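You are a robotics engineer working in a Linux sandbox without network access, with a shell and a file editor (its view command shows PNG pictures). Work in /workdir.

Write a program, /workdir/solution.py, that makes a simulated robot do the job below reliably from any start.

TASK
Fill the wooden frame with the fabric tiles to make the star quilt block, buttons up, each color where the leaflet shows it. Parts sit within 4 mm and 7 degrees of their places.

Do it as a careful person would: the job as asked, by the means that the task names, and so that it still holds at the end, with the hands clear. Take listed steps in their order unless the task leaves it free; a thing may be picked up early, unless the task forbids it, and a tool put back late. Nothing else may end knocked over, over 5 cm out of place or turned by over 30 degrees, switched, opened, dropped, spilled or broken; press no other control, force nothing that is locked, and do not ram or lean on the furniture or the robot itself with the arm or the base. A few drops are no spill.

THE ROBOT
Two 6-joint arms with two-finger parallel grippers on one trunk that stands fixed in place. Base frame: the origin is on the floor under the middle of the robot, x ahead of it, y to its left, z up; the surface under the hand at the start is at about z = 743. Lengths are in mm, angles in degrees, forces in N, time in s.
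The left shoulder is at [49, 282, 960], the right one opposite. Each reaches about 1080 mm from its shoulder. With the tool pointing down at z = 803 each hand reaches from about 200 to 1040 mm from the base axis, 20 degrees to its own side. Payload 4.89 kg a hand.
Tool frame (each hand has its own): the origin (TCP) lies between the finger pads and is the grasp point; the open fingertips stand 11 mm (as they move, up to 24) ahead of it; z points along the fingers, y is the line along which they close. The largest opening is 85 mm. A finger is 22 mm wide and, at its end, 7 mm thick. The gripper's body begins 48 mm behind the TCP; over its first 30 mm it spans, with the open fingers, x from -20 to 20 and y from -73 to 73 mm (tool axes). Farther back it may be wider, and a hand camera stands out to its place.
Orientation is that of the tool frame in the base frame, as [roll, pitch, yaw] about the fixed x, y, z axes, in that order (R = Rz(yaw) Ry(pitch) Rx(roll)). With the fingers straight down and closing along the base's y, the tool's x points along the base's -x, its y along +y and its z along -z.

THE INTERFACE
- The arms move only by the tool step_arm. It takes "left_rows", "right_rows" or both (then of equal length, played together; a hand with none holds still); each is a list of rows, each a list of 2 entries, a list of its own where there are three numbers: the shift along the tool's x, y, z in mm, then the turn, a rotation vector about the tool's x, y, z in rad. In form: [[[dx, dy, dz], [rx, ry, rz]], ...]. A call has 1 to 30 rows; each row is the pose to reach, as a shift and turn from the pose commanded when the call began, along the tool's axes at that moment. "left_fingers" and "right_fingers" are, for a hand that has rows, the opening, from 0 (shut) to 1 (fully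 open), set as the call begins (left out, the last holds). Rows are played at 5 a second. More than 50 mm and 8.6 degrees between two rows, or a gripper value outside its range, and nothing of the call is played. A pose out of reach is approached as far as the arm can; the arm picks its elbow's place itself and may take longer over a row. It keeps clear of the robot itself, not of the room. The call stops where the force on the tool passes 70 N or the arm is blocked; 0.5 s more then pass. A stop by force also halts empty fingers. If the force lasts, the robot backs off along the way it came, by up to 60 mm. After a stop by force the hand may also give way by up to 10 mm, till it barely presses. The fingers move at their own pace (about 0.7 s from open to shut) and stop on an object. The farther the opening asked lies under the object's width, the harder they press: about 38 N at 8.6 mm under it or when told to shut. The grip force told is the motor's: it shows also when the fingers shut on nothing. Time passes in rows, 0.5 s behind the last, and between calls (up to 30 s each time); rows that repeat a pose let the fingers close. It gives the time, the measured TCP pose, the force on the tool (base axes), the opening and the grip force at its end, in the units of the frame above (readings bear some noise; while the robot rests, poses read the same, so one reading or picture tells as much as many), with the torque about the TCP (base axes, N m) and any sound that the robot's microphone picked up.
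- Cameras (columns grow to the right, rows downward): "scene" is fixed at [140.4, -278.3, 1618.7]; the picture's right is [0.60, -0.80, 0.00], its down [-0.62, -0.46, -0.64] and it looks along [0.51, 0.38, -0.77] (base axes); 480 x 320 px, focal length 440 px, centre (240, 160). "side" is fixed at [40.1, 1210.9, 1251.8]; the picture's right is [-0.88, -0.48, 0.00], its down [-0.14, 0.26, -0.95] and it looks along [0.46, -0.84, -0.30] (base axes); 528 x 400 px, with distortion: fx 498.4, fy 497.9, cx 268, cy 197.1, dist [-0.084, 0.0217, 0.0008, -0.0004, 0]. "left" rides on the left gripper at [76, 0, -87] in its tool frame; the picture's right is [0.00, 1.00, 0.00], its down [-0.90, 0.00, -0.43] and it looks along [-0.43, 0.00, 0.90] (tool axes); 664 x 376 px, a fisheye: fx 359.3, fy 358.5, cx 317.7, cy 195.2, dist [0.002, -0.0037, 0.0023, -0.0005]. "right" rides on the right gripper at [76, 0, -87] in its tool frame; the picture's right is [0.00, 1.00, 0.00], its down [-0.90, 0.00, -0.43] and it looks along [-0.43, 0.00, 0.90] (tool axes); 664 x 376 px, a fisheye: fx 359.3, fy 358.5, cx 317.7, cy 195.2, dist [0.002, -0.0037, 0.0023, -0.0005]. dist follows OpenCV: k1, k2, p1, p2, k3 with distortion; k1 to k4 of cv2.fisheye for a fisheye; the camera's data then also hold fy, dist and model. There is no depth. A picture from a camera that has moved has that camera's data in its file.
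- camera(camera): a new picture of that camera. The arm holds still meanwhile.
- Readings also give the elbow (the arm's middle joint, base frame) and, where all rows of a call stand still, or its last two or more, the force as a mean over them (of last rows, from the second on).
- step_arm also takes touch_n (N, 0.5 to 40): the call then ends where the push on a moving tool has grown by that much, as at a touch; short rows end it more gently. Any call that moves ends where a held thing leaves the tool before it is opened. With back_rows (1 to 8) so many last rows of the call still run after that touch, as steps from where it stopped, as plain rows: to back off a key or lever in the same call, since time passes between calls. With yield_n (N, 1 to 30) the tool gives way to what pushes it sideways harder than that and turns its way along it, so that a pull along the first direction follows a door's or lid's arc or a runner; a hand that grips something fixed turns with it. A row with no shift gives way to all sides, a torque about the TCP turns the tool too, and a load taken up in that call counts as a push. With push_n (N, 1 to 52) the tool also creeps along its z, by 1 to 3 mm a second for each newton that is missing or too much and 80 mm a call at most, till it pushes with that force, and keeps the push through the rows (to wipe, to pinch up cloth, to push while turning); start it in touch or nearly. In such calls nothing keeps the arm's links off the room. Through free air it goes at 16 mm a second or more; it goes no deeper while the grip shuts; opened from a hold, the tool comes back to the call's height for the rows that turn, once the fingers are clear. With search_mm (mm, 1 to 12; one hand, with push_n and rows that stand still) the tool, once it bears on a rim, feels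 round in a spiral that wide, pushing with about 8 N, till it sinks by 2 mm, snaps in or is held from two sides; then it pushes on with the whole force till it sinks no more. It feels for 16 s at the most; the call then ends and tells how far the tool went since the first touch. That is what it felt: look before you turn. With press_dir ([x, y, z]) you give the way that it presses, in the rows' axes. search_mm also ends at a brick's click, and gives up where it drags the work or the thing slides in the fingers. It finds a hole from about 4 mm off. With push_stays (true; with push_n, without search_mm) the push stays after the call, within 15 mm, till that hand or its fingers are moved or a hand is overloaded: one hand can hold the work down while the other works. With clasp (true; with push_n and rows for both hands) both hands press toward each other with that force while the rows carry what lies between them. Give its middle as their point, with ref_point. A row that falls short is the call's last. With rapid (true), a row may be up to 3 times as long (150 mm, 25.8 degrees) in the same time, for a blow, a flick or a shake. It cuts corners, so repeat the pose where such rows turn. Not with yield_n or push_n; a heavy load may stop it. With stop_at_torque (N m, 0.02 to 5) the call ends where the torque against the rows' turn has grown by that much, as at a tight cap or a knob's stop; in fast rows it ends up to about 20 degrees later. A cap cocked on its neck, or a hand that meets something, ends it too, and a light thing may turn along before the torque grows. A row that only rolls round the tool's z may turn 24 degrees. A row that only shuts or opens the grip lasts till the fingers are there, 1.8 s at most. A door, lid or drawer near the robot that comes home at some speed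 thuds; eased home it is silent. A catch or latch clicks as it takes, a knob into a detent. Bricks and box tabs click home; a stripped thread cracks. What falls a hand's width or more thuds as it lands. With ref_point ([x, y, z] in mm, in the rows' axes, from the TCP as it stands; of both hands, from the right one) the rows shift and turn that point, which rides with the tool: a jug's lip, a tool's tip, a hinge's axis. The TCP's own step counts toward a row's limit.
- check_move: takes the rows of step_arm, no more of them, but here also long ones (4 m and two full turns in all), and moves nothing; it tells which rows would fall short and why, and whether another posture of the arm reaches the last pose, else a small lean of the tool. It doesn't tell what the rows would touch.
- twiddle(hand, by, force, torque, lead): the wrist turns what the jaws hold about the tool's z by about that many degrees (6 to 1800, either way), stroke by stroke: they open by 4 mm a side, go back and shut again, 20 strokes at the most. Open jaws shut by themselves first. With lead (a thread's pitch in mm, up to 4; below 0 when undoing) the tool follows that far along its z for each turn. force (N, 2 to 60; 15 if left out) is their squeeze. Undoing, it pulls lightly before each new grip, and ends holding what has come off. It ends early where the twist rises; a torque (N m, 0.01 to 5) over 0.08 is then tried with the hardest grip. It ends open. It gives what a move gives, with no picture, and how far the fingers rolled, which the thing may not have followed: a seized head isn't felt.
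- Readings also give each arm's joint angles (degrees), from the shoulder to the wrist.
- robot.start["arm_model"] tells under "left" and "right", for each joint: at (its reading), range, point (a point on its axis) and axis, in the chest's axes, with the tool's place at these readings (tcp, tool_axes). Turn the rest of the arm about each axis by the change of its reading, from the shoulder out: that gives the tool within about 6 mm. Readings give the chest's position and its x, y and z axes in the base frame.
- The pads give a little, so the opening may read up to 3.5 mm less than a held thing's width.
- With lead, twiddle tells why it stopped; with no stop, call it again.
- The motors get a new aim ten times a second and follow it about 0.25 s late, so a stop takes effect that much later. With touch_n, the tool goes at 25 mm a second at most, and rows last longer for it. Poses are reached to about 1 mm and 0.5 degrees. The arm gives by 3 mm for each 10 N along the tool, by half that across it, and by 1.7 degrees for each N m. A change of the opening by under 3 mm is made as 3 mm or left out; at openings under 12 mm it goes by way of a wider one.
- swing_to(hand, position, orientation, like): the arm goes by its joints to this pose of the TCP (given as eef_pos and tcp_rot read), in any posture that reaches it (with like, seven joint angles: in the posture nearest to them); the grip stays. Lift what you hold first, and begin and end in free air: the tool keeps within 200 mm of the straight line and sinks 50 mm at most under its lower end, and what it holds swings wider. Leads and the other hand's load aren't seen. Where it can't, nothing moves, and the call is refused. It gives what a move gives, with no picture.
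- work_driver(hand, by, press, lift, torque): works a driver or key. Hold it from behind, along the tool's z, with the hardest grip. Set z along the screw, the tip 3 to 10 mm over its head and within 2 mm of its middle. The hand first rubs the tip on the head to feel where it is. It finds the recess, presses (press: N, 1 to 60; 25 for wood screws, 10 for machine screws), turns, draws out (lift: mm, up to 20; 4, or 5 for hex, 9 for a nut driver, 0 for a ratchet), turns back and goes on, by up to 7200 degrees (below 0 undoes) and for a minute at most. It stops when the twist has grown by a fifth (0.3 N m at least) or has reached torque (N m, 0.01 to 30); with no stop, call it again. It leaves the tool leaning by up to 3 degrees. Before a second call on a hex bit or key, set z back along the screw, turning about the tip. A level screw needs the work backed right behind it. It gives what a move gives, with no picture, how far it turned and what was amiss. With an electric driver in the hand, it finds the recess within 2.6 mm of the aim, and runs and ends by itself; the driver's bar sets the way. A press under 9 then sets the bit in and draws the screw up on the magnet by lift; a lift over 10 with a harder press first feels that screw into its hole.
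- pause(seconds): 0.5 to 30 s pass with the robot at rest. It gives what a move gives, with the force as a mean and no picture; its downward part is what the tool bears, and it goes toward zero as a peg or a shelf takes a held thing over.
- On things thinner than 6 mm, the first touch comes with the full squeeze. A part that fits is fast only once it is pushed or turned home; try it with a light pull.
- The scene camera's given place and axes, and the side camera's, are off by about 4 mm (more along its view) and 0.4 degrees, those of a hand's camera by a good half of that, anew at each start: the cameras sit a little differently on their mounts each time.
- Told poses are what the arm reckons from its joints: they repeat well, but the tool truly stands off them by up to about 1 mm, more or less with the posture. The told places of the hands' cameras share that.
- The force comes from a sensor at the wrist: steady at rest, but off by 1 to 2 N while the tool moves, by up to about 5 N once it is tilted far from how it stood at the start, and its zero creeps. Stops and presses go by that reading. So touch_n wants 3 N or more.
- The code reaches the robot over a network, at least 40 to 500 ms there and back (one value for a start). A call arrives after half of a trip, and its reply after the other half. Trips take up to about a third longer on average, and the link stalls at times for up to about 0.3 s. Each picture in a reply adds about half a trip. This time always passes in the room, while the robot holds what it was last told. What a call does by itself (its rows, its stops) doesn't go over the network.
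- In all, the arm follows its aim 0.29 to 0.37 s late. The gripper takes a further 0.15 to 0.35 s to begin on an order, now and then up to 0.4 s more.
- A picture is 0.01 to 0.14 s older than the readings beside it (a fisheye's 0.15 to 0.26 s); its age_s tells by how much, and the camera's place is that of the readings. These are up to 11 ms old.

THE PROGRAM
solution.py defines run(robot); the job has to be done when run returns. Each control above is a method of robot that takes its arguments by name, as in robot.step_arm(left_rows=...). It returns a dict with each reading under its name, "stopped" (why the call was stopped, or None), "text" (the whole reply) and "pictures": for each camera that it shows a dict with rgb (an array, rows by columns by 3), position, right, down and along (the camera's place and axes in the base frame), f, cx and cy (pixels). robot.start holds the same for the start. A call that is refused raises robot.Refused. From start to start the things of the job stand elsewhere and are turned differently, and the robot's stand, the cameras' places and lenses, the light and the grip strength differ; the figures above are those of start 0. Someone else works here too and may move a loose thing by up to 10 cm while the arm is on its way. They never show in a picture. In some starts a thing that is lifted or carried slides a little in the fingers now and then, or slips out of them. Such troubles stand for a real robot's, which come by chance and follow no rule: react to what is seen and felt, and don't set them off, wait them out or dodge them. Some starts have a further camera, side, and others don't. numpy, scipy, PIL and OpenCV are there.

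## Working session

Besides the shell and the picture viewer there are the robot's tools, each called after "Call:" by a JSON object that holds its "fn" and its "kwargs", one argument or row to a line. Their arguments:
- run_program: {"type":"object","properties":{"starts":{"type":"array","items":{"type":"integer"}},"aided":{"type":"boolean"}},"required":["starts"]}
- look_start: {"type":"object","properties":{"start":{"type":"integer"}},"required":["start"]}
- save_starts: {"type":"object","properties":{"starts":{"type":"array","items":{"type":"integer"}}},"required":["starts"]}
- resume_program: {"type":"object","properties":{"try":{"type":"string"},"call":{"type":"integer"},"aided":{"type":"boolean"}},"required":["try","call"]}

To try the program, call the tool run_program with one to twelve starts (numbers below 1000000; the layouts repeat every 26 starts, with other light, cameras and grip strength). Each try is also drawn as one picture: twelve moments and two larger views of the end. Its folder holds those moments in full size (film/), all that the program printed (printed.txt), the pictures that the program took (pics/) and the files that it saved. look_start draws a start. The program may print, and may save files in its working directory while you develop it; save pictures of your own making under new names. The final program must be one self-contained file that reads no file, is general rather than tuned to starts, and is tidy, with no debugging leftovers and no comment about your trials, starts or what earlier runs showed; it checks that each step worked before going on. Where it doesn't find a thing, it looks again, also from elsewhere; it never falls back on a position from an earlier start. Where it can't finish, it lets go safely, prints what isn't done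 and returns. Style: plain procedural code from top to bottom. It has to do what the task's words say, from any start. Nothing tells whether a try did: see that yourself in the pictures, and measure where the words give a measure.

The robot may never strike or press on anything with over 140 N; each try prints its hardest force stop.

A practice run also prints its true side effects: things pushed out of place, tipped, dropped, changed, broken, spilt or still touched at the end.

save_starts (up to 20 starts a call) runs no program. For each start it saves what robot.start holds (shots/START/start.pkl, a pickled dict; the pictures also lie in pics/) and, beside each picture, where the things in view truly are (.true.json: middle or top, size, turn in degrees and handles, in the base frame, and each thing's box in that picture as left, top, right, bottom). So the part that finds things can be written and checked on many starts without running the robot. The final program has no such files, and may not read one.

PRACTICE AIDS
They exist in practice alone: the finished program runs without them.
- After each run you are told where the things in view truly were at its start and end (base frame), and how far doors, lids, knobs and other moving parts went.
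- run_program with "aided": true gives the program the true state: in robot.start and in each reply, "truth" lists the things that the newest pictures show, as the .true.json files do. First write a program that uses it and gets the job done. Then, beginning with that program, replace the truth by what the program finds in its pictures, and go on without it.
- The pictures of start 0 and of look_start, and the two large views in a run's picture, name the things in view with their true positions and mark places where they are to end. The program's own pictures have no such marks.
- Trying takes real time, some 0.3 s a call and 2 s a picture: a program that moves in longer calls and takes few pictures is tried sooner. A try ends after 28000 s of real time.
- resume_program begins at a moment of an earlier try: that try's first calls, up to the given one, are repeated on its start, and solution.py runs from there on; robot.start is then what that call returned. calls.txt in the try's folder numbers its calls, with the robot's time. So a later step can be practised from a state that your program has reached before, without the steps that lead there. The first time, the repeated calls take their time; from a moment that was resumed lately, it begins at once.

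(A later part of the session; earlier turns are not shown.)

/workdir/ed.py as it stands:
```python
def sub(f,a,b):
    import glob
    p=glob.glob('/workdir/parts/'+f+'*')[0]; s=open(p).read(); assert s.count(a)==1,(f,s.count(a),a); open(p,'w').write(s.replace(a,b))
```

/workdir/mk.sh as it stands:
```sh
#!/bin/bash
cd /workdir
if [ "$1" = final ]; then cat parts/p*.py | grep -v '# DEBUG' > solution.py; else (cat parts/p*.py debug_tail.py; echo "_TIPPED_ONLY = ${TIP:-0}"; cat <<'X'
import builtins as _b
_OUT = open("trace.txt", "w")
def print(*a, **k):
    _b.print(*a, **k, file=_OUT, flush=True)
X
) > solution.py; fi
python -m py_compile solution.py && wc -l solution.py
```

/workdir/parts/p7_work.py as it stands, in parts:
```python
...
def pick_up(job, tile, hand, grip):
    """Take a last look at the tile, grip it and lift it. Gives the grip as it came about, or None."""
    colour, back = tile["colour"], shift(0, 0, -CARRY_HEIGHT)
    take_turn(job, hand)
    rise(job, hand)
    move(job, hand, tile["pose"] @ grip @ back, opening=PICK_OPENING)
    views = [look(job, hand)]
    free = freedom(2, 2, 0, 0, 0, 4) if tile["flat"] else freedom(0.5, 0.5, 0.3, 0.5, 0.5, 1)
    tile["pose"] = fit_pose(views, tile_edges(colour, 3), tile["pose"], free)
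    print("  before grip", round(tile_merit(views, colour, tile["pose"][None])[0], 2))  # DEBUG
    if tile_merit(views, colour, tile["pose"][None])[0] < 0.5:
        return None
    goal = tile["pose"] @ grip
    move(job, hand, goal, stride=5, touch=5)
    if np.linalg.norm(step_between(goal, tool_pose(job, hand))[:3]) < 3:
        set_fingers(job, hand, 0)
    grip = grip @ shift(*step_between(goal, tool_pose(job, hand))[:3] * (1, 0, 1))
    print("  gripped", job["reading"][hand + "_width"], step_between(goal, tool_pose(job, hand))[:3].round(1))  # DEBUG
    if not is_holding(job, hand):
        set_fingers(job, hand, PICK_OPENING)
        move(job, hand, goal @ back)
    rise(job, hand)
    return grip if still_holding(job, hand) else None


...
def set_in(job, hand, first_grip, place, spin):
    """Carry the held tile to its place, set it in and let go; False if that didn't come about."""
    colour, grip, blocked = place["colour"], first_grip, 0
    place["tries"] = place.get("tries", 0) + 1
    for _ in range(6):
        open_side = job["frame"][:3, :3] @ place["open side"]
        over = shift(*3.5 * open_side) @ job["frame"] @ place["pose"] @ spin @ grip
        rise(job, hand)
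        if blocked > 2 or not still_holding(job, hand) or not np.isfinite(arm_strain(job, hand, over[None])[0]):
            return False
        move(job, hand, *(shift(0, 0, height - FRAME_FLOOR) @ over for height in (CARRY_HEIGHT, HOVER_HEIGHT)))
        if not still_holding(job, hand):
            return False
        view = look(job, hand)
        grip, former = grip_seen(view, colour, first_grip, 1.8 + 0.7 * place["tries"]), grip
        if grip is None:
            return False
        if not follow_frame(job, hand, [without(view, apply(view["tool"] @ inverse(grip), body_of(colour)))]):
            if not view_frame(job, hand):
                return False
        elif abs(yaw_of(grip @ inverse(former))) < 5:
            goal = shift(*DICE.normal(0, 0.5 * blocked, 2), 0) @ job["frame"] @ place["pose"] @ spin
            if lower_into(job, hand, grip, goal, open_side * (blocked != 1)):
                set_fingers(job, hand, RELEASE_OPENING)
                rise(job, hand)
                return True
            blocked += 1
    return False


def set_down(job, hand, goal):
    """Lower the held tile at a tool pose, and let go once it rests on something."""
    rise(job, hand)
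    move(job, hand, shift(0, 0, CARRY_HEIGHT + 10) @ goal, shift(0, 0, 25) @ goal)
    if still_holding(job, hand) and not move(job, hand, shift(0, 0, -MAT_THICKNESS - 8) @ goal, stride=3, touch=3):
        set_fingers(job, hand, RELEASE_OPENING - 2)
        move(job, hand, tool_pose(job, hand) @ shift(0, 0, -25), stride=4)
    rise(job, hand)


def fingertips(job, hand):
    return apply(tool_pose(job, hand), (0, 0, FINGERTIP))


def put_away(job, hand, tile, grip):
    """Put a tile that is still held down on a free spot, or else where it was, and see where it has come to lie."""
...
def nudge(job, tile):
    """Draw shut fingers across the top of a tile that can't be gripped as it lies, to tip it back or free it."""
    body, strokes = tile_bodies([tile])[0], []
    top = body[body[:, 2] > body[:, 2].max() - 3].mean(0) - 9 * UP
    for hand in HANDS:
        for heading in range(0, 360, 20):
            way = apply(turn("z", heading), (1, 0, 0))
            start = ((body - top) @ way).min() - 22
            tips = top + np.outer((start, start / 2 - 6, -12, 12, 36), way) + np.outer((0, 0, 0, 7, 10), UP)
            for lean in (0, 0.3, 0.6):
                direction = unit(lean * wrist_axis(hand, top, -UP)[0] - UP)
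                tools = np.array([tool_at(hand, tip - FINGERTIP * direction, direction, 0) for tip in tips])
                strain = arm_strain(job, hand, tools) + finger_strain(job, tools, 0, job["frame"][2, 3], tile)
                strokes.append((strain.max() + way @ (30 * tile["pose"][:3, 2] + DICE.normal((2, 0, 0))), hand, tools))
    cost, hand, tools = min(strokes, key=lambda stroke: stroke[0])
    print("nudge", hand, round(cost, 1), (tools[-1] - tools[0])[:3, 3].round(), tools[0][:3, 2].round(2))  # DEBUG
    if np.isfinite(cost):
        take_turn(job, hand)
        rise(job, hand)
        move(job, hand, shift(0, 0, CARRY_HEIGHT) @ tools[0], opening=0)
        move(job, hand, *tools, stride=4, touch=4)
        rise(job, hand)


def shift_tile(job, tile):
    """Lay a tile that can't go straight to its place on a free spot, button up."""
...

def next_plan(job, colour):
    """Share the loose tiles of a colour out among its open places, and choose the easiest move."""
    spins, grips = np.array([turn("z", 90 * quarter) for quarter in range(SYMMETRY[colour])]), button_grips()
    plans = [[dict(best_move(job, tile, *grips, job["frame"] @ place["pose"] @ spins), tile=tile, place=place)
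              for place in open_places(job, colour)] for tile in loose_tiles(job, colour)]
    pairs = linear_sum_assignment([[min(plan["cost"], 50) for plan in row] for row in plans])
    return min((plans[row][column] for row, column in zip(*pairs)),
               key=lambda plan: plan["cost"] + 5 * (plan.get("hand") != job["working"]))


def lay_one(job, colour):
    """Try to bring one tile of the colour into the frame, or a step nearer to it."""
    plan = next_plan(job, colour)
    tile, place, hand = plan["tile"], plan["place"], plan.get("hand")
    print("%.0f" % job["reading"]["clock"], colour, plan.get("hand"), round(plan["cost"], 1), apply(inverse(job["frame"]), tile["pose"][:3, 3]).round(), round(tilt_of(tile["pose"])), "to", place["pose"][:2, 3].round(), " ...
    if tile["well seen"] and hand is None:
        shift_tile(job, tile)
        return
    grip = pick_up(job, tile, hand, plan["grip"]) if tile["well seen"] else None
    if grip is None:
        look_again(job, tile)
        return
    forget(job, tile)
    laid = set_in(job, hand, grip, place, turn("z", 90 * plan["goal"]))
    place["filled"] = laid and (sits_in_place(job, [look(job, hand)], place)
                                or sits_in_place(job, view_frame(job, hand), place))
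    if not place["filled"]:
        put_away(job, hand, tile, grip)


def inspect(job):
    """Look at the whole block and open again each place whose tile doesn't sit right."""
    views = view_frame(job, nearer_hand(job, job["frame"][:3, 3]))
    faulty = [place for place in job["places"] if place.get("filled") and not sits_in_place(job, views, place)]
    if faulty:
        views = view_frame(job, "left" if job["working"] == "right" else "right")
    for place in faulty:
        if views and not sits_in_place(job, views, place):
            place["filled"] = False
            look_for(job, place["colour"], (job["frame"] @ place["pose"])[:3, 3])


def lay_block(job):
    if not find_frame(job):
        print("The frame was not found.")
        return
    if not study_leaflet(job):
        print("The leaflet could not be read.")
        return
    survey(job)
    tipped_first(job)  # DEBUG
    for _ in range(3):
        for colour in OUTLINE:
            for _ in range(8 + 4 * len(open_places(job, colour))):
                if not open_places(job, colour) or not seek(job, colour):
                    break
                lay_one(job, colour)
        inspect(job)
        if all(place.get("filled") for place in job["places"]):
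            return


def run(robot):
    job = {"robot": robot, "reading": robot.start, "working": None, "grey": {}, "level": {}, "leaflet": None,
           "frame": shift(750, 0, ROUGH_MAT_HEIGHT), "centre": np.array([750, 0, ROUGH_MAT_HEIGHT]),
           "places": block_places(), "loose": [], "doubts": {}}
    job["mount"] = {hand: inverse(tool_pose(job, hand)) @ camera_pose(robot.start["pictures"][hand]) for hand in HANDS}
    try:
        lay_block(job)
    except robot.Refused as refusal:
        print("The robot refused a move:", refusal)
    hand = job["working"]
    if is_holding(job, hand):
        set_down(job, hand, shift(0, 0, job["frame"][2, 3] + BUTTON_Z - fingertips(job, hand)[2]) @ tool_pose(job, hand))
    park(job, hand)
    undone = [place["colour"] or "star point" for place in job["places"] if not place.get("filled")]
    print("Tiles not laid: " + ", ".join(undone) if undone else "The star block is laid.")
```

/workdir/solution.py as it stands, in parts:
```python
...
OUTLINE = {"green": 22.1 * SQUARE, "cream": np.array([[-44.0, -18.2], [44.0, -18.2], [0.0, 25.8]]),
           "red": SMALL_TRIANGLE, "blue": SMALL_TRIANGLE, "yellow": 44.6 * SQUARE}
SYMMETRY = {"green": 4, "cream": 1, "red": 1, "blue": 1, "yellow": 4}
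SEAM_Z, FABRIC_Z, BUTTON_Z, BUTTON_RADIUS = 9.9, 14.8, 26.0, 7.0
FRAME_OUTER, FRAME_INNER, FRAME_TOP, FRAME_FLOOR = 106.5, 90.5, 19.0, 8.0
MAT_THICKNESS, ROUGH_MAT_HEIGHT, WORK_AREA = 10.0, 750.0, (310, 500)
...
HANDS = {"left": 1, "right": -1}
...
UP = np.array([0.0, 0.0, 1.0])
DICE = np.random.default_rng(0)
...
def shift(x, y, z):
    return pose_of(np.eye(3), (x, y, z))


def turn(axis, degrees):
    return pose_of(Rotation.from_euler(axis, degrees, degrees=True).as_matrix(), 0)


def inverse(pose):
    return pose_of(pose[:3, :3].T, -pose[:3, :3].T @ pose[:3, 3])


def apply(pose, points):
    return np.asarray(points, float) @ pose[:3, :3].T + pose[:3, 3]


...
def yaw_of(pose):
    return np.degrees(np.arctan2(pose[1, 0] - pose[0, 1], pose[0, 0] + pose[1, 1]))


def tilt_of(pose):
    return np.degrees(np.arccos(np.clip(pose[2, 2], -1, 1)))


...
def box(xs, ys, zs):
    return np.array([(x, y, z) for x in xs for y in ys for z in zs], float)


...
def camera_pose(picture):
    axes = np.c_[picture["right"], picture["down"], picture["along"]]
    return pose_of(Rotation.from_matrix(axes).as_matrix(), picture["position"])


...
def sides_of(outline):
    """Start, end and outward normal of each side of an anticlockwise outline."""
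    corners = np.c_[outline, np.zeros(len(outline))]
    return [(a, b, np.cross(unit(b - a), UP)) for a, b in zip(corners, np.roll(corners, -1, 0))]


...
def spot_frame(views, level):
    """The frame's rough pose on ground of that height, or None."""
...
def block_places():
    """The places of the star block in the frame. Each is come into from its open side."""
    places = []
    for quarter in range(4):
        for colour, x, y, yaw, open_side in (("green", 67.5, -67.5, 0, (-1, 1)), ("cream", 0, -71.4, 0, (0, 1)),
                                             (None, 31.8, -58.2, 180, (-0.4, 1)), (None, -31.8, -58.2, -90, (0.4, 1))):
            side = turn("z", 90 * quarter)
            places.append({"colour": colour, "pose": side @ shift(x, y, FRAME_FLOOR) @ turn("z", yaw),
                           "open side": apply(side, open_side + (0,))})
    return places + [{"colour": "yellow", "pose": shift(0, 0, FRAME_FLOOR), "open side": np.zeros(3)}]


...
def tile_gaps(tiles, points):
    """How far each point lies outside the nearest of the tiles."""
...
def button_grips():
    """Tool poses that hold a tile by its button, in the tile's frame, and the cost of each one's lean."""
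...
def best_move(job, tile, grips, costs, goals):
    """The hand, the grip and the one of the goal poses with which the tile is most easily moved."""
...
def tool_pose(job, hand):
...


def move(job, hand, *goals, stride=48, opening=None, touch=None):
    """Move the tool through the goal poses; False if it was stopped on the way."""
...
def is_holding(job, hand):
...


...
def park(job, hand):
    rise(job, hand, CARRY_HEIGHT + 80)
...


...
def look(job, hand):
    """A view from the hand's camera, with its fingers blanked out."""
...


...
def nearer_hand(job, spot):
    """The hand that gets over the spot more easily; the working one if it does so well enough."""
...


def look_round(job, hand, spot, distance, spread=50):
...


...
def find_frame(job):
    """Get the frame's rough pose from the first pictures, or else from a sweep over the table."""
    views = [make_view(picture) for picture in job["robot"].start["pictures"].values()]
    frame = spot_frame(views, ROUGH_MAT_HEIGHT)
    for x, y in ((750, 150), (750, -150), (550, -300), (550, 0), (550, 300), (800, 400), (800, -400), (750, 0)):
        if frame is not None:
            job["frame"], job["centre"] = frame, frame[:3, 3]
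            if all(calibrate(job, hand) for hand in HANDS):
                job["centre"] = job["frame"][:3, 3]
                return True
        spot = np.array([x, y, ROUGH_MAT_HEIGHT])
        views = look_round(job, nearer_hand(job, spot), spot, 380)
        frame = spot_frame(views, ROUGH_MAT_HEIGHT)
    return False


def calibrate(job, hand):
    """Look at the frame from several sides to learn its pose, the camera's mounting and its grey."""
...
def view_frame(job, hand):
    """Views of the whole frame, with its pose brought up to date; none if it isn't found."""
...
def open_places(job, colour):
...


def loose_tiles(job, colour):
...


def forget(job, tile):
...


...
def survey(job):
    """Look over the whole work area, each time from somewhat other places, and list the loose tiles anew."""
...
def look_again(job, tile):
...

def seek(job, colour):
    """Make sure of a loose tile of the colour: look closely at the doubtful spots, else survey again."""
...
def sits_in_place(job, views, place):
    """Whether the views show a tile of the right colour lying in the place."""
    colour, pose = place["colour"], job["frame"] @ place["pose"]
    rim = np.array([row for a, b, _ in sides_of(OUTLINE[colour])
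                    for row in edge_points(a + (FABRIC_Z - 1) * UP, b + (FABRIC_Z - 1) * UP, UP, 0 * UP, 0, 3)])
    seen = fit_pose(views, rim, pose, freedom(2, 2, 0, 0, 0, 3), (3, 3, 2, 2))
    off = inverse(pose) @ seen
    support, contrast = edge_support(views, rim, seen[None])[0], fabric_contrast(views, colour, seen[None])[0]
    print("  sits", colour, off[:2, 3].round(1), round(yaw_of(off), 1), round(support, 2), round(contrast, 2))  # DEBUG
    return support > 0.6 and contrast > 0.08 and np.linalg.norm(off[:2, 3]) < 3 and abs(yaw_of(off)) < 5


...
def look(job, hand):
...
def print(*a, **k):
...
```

View /workdir/v/a.png

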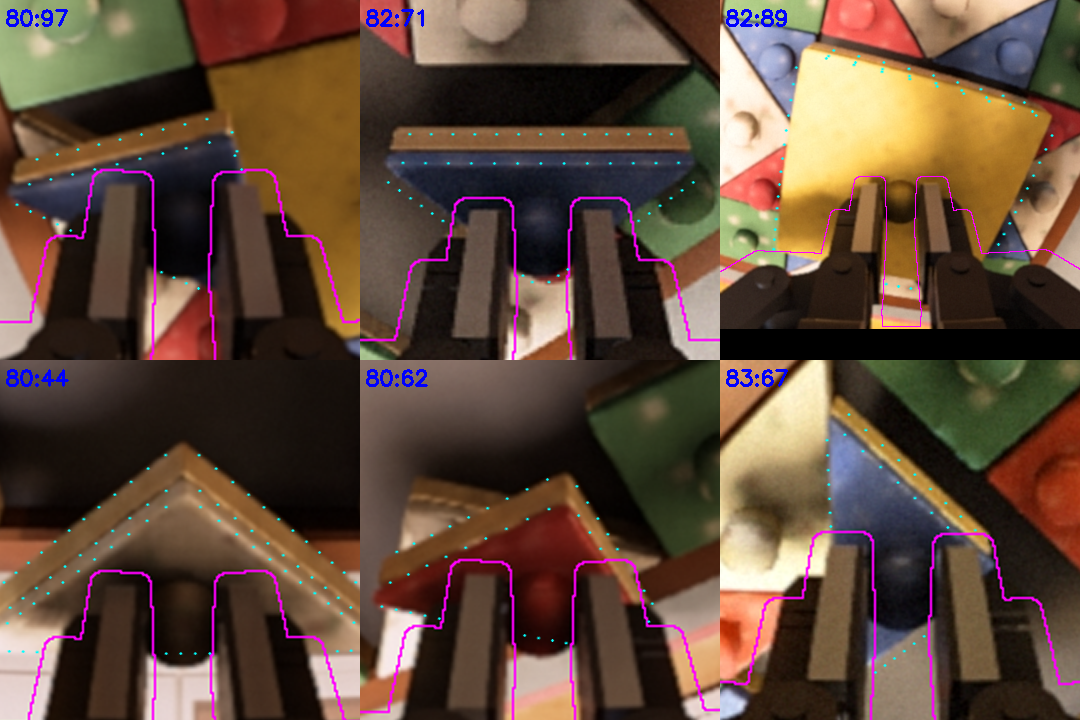

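View /workdir/v/b.png

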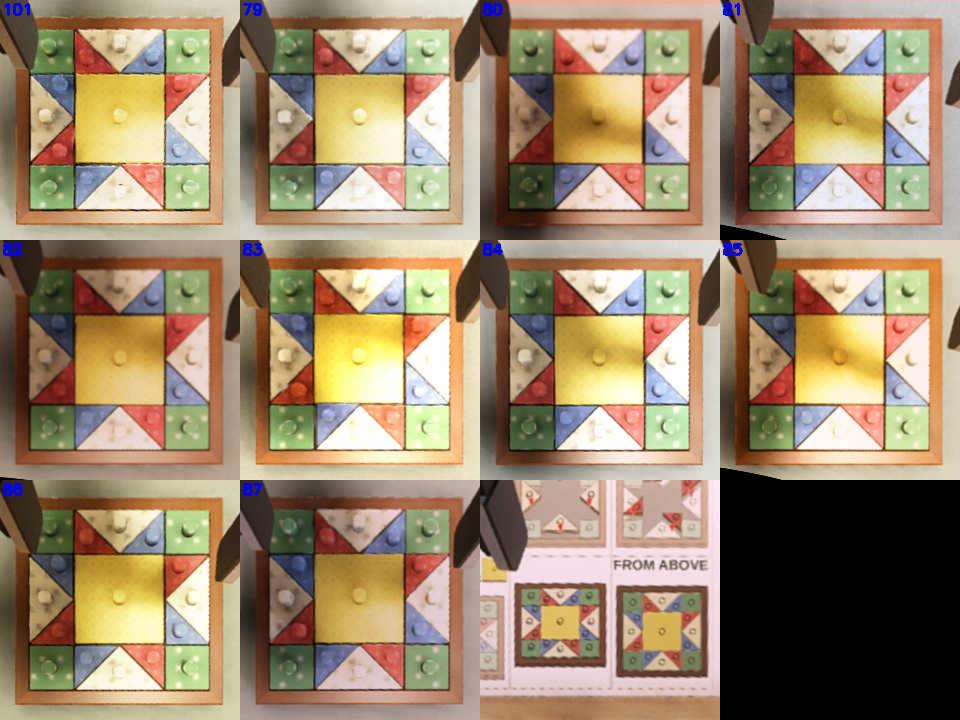

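```bash
cd /workdir && rm -rf parts_009; cp -r parts parts_009 && python - <<'E'
from ed import sub
sub('p6','return support > 0.6 and contrast > 0.08 and np.linalg.norm(off[:2, 3]) < 3 and abs(yaw_of(off)) < 5','return support > 0.45 and contrast > 0.08 and np.linalg.norm(off[:2, 3]) < 3.6 and abs(yaw_of(off)) < 6')
sub('p7','tile["pose"][None])[0] < 0.5:','tile["pose"][None])[0] < 0.45:')
sub('p7','for lean in (0, 0.3, 0.6):','for lean in (0, 0.3, 0.6, 1):')
sub('p7','shift(0, 0, 25) @ goal)','shift(0, 0, 35) @ goal)')
sub('p6','''    frame = spot_frame(views, ROUGH_MAT_HEIGHT)
    for x, y in ((750, 150), (750, -150), (550, -300), (550, 0), (550, 300), (800, 400), (800, -400), (750, 0)):
        if frame is not None:
            job["frame"], job["centre"] = frame, frame[:3, 3]
            if all(calibrate(job, hand) for hand in HANDS):
                job["centre"] = job["frame"][:3, 3]
                return True
        spot = np.array([x, y, ROUGH_MAT_HEIGHT])
        views = look_round(job, nearer_hand(job, spot), spot, 380)
        frame = spot_frame(views, ROUGH_MAT_HEIGHT)
    return False
''','''    for spot in (None, *box((700, 500), (0, 250, -250), (ROUGH_MAT_HEIGHT,))):
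        if spot is not None:
            views = look_round(job, nearer_hand(job, spot), spot, 380)
        frame = spot_frame(views, ROUGH_MAT_HEIGHT)
        if frame is not None:
            job["frame"], job["centre"] = frame, frame[:3, 3]
            if all(calibrate(job, hand) for hand in HANDS):
                job["centre"] = job["frame"][:3, 3]
                return True
    return False
''')
s=open('parts/p7_work.py').read()
a=s.index('def next_plan'); b=s.index('def inspect')
s=s[:a]+'''# ---------------------------------------------------------------- the job

def next_plan(job, colour, setbacks):
    """Share the loose tiles of a colour out among its open places, and choose the easiest move.

    After setbacks, other grips get their chance.
    """
    spins = np.array([turn("z", 90 * quarter) for quarter in range(SYMMETRY[colour])])
    grips, costs = button_grips()
    costs += DICE.uniform(0, 0.5 * max(setbacks - 1, 0), len(costs))
    plans = [[dict(best_move(job, tile, grips, costs, job["frame"] @ place["pose"] @ spins), tile=tile, place=place)
              for place in open_places(job, colour)] for tile in loose_tiles(job, colour)]
    pairs = linear_sum_assignment([[min(plan["cost"], 50) for plan in row] for row in plans])
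    return min((plans[row][column] for row, column in zip(*pairs)),
               key=lambda plan: plan["cost"] + 5 * (plan.get("hand") != job["working"]))


def tile_in_the_way(job, tile, place):
    """Another loose tile that lies on this one or in its place, or None."""
    column = [share * point + z * UP for a, b, _ in sides_of(OUTLINE[tile["colour"]]) for point in np.linspace(a, b, 8)
              for share in (0.4, 0.8) for z in (SEAM_Z, FABRIC_Z + 4, BUTTON_Z)]
    points = np.r_[apply(tile["pose"], column), apply(job["frame"] @ place["pose"], column)]
    return next((other for other in job["loose"] if other is not tile and tile_gaps([other], points).min() < 0), None)


def lay_tile(job, plan):
    """Carry out the plan and see whether the tile sits; if it doesn't, it is a loose tile again."""
    tile, place, hand = plan["tile"], plan["place"], plan["hand"]
    grip = pick_up(job, tile, hand, plan["grip"])
    if grip is None:
        look_again(job, tile)
        return
    forget(job, tile)
    laid = set_in(job, hand, grip, place, turn("z", 90 * plan["goal"]))
    place["filled"] = laid and (sits_in_place(job, [look(job, hand)], place)
                                or sits_in_place(job, view_frame(job, hand), place))
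    if not place["filled"]:
        put_away(job, hand, tile, grip)


def lay_colour(job, colour):
    """Fill the open places of one colour, as long as that makes headway."""
    setbacks = 0
    while open_places(job, colour) and setbacks < 14 and seek(job, colour):
        plan = next_plan(job, colour, setbacks)
        tile = tile_in_the_way(job, plan["tile"], plan["place"]) or plan["tile"]
        print("%.0f" % job["reading"]["clock"], colour, plan.get("hand"), round(plan["cost"], 1), tile is plan["tile"], apply(inverse(job["frame"]), tile["pose"][:3, 3]).round(), round(tilt_of(tile["pose"])), "to", plan["place"]["pose"][:2, 3].round(), "lean", 180 - round(tilt_of(plan.get("grip", np.eye(4)))))  # DEBUG
        if not tile["well seen"]:
            look_again(job, tile)
        elif tile is plan["tile"] and "hand" in plan:
            lay_tile(job, plan)
        else:
            shift_tile(job, tile)
        setbacks = 0 if plan["place"]["filled"] else setbacks + 1
        if setbacks == 7:
            survey(job)


'''+s[b:]
a=s.index('    for _ in range(3):\n        for colour in OUTLINE')
s=s[:a]+'''    for _ in range(3):
        for colour in OUTLINE:
            lay_colour(job, colour)
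        inspect(job)
        if all(place["filled"] for place in job["places"]):
            return


def run(robot):
    job = {"robot": robot, "reading": robot.start, "working": None, "grey": {}, "level": {}, "leaflet": None,
           "frame": shift(750, 0, ROUGH_MAT_HEIGHT), "centre": np.array([750, 0, ROUGH_MAT_HEIGHT]),
           "places": block_places(), "loose": [], "doubts": {}}
    job["mount"] = {hand: inverse(tool_pose(job, hand)) @ camera_pose(robot.start["pictures"][hand]) for hand in HANDS}
    try:
        lay_block(job)
    except robot.Refused as refusal:
        print("The robot refused a move:", refusal)
    for hand in HANDS:
        if is_holding(job, hand):
            height = fingertips(job, hand)[2] - job["frame"][2, 3] - FABRIC_Z - 5
            set_down(job, hand, shift(0, 0, -height) @ tool_pose(job, hand))
        park(job, hand)
    undone = [place["colour"] or "star point" for place in job["places"] if not place["filled"]]
    print("Tiles not laid: " + ", ".join(undone) if undone else "The star block is laid.")
'''
s=s.replace('place.get("filled")','place["filled"]').replace('place["tries"] = place.get("tries", 0) + 1','place["tries"] += 1')
open('parts/p7_work.py','w').write(s)
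sub('p6','place.get("filled")','place["filled"]'); sub('p4','place.get("filled")','place["filled"]')
sub('p3','''    places = []
    for quarter in range(4):
        for colour, x, y, yaw, open_side in (("green", 67.5, -67.5, 0, (-1, 1)), ("cream", 0, -71.4, 0, (0, 1)),
                                             (None, 31.8, -58.2, 180, (-0.4, 1)), (None, -31.8, -58.2, -90, (0.4, 1))):
            side = turn("z", 90 * quarter)
            places.append({"colour": colour, "pose": side @ shift(x, y, FRAME_FLOOR) @ turn("z", yaw),
                           "open side": apply(side, open_side + (0,))})
    return places + [{"colour": "yellow", "pose": shift(0, 0, FRAME_FLOOR), "open side": np.zeros(3)}]
''','''    quarter = (("green", 67.5, -67.5, 0, (-1, 1, 0)), ("cream", 0, -71.4, 0, (0, 1, 0)),
               (None, 31.8, -58.2, 180, (-0.4, 1, 0)), (None, -31.8, -58.2, -90, (0.4, 1, 0)))
    rows = [(turn("z", side), *row) for side in range(0, 360, 90) for row in quarter]
    rows.append((np.eye(4), "yellow", 0, 0, 0, (0, 0, 0)))
    return [{"colour": colour, "pose": side @ shift(x, y, FRAME_FLOOR) @ turn("z", yaw), "filled": False, "tries": 0,
             "open side": apply(side, open_side)} for side, colour, x, y, yaw, open_side in rows]
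''')
sub('p3','"""The places of the star block in the frame. Each is come into from its open side."""','"""The places of the star block, its points still without colour. Each is come into from its open side."""')
E
./mk.sh final && awk 'length>120{print FILENAME": "FNR": "length}' solution.py; ./mk.sh
```

```text
1250 solution.py
solution.py: 666: 125
1309 solution.py
```

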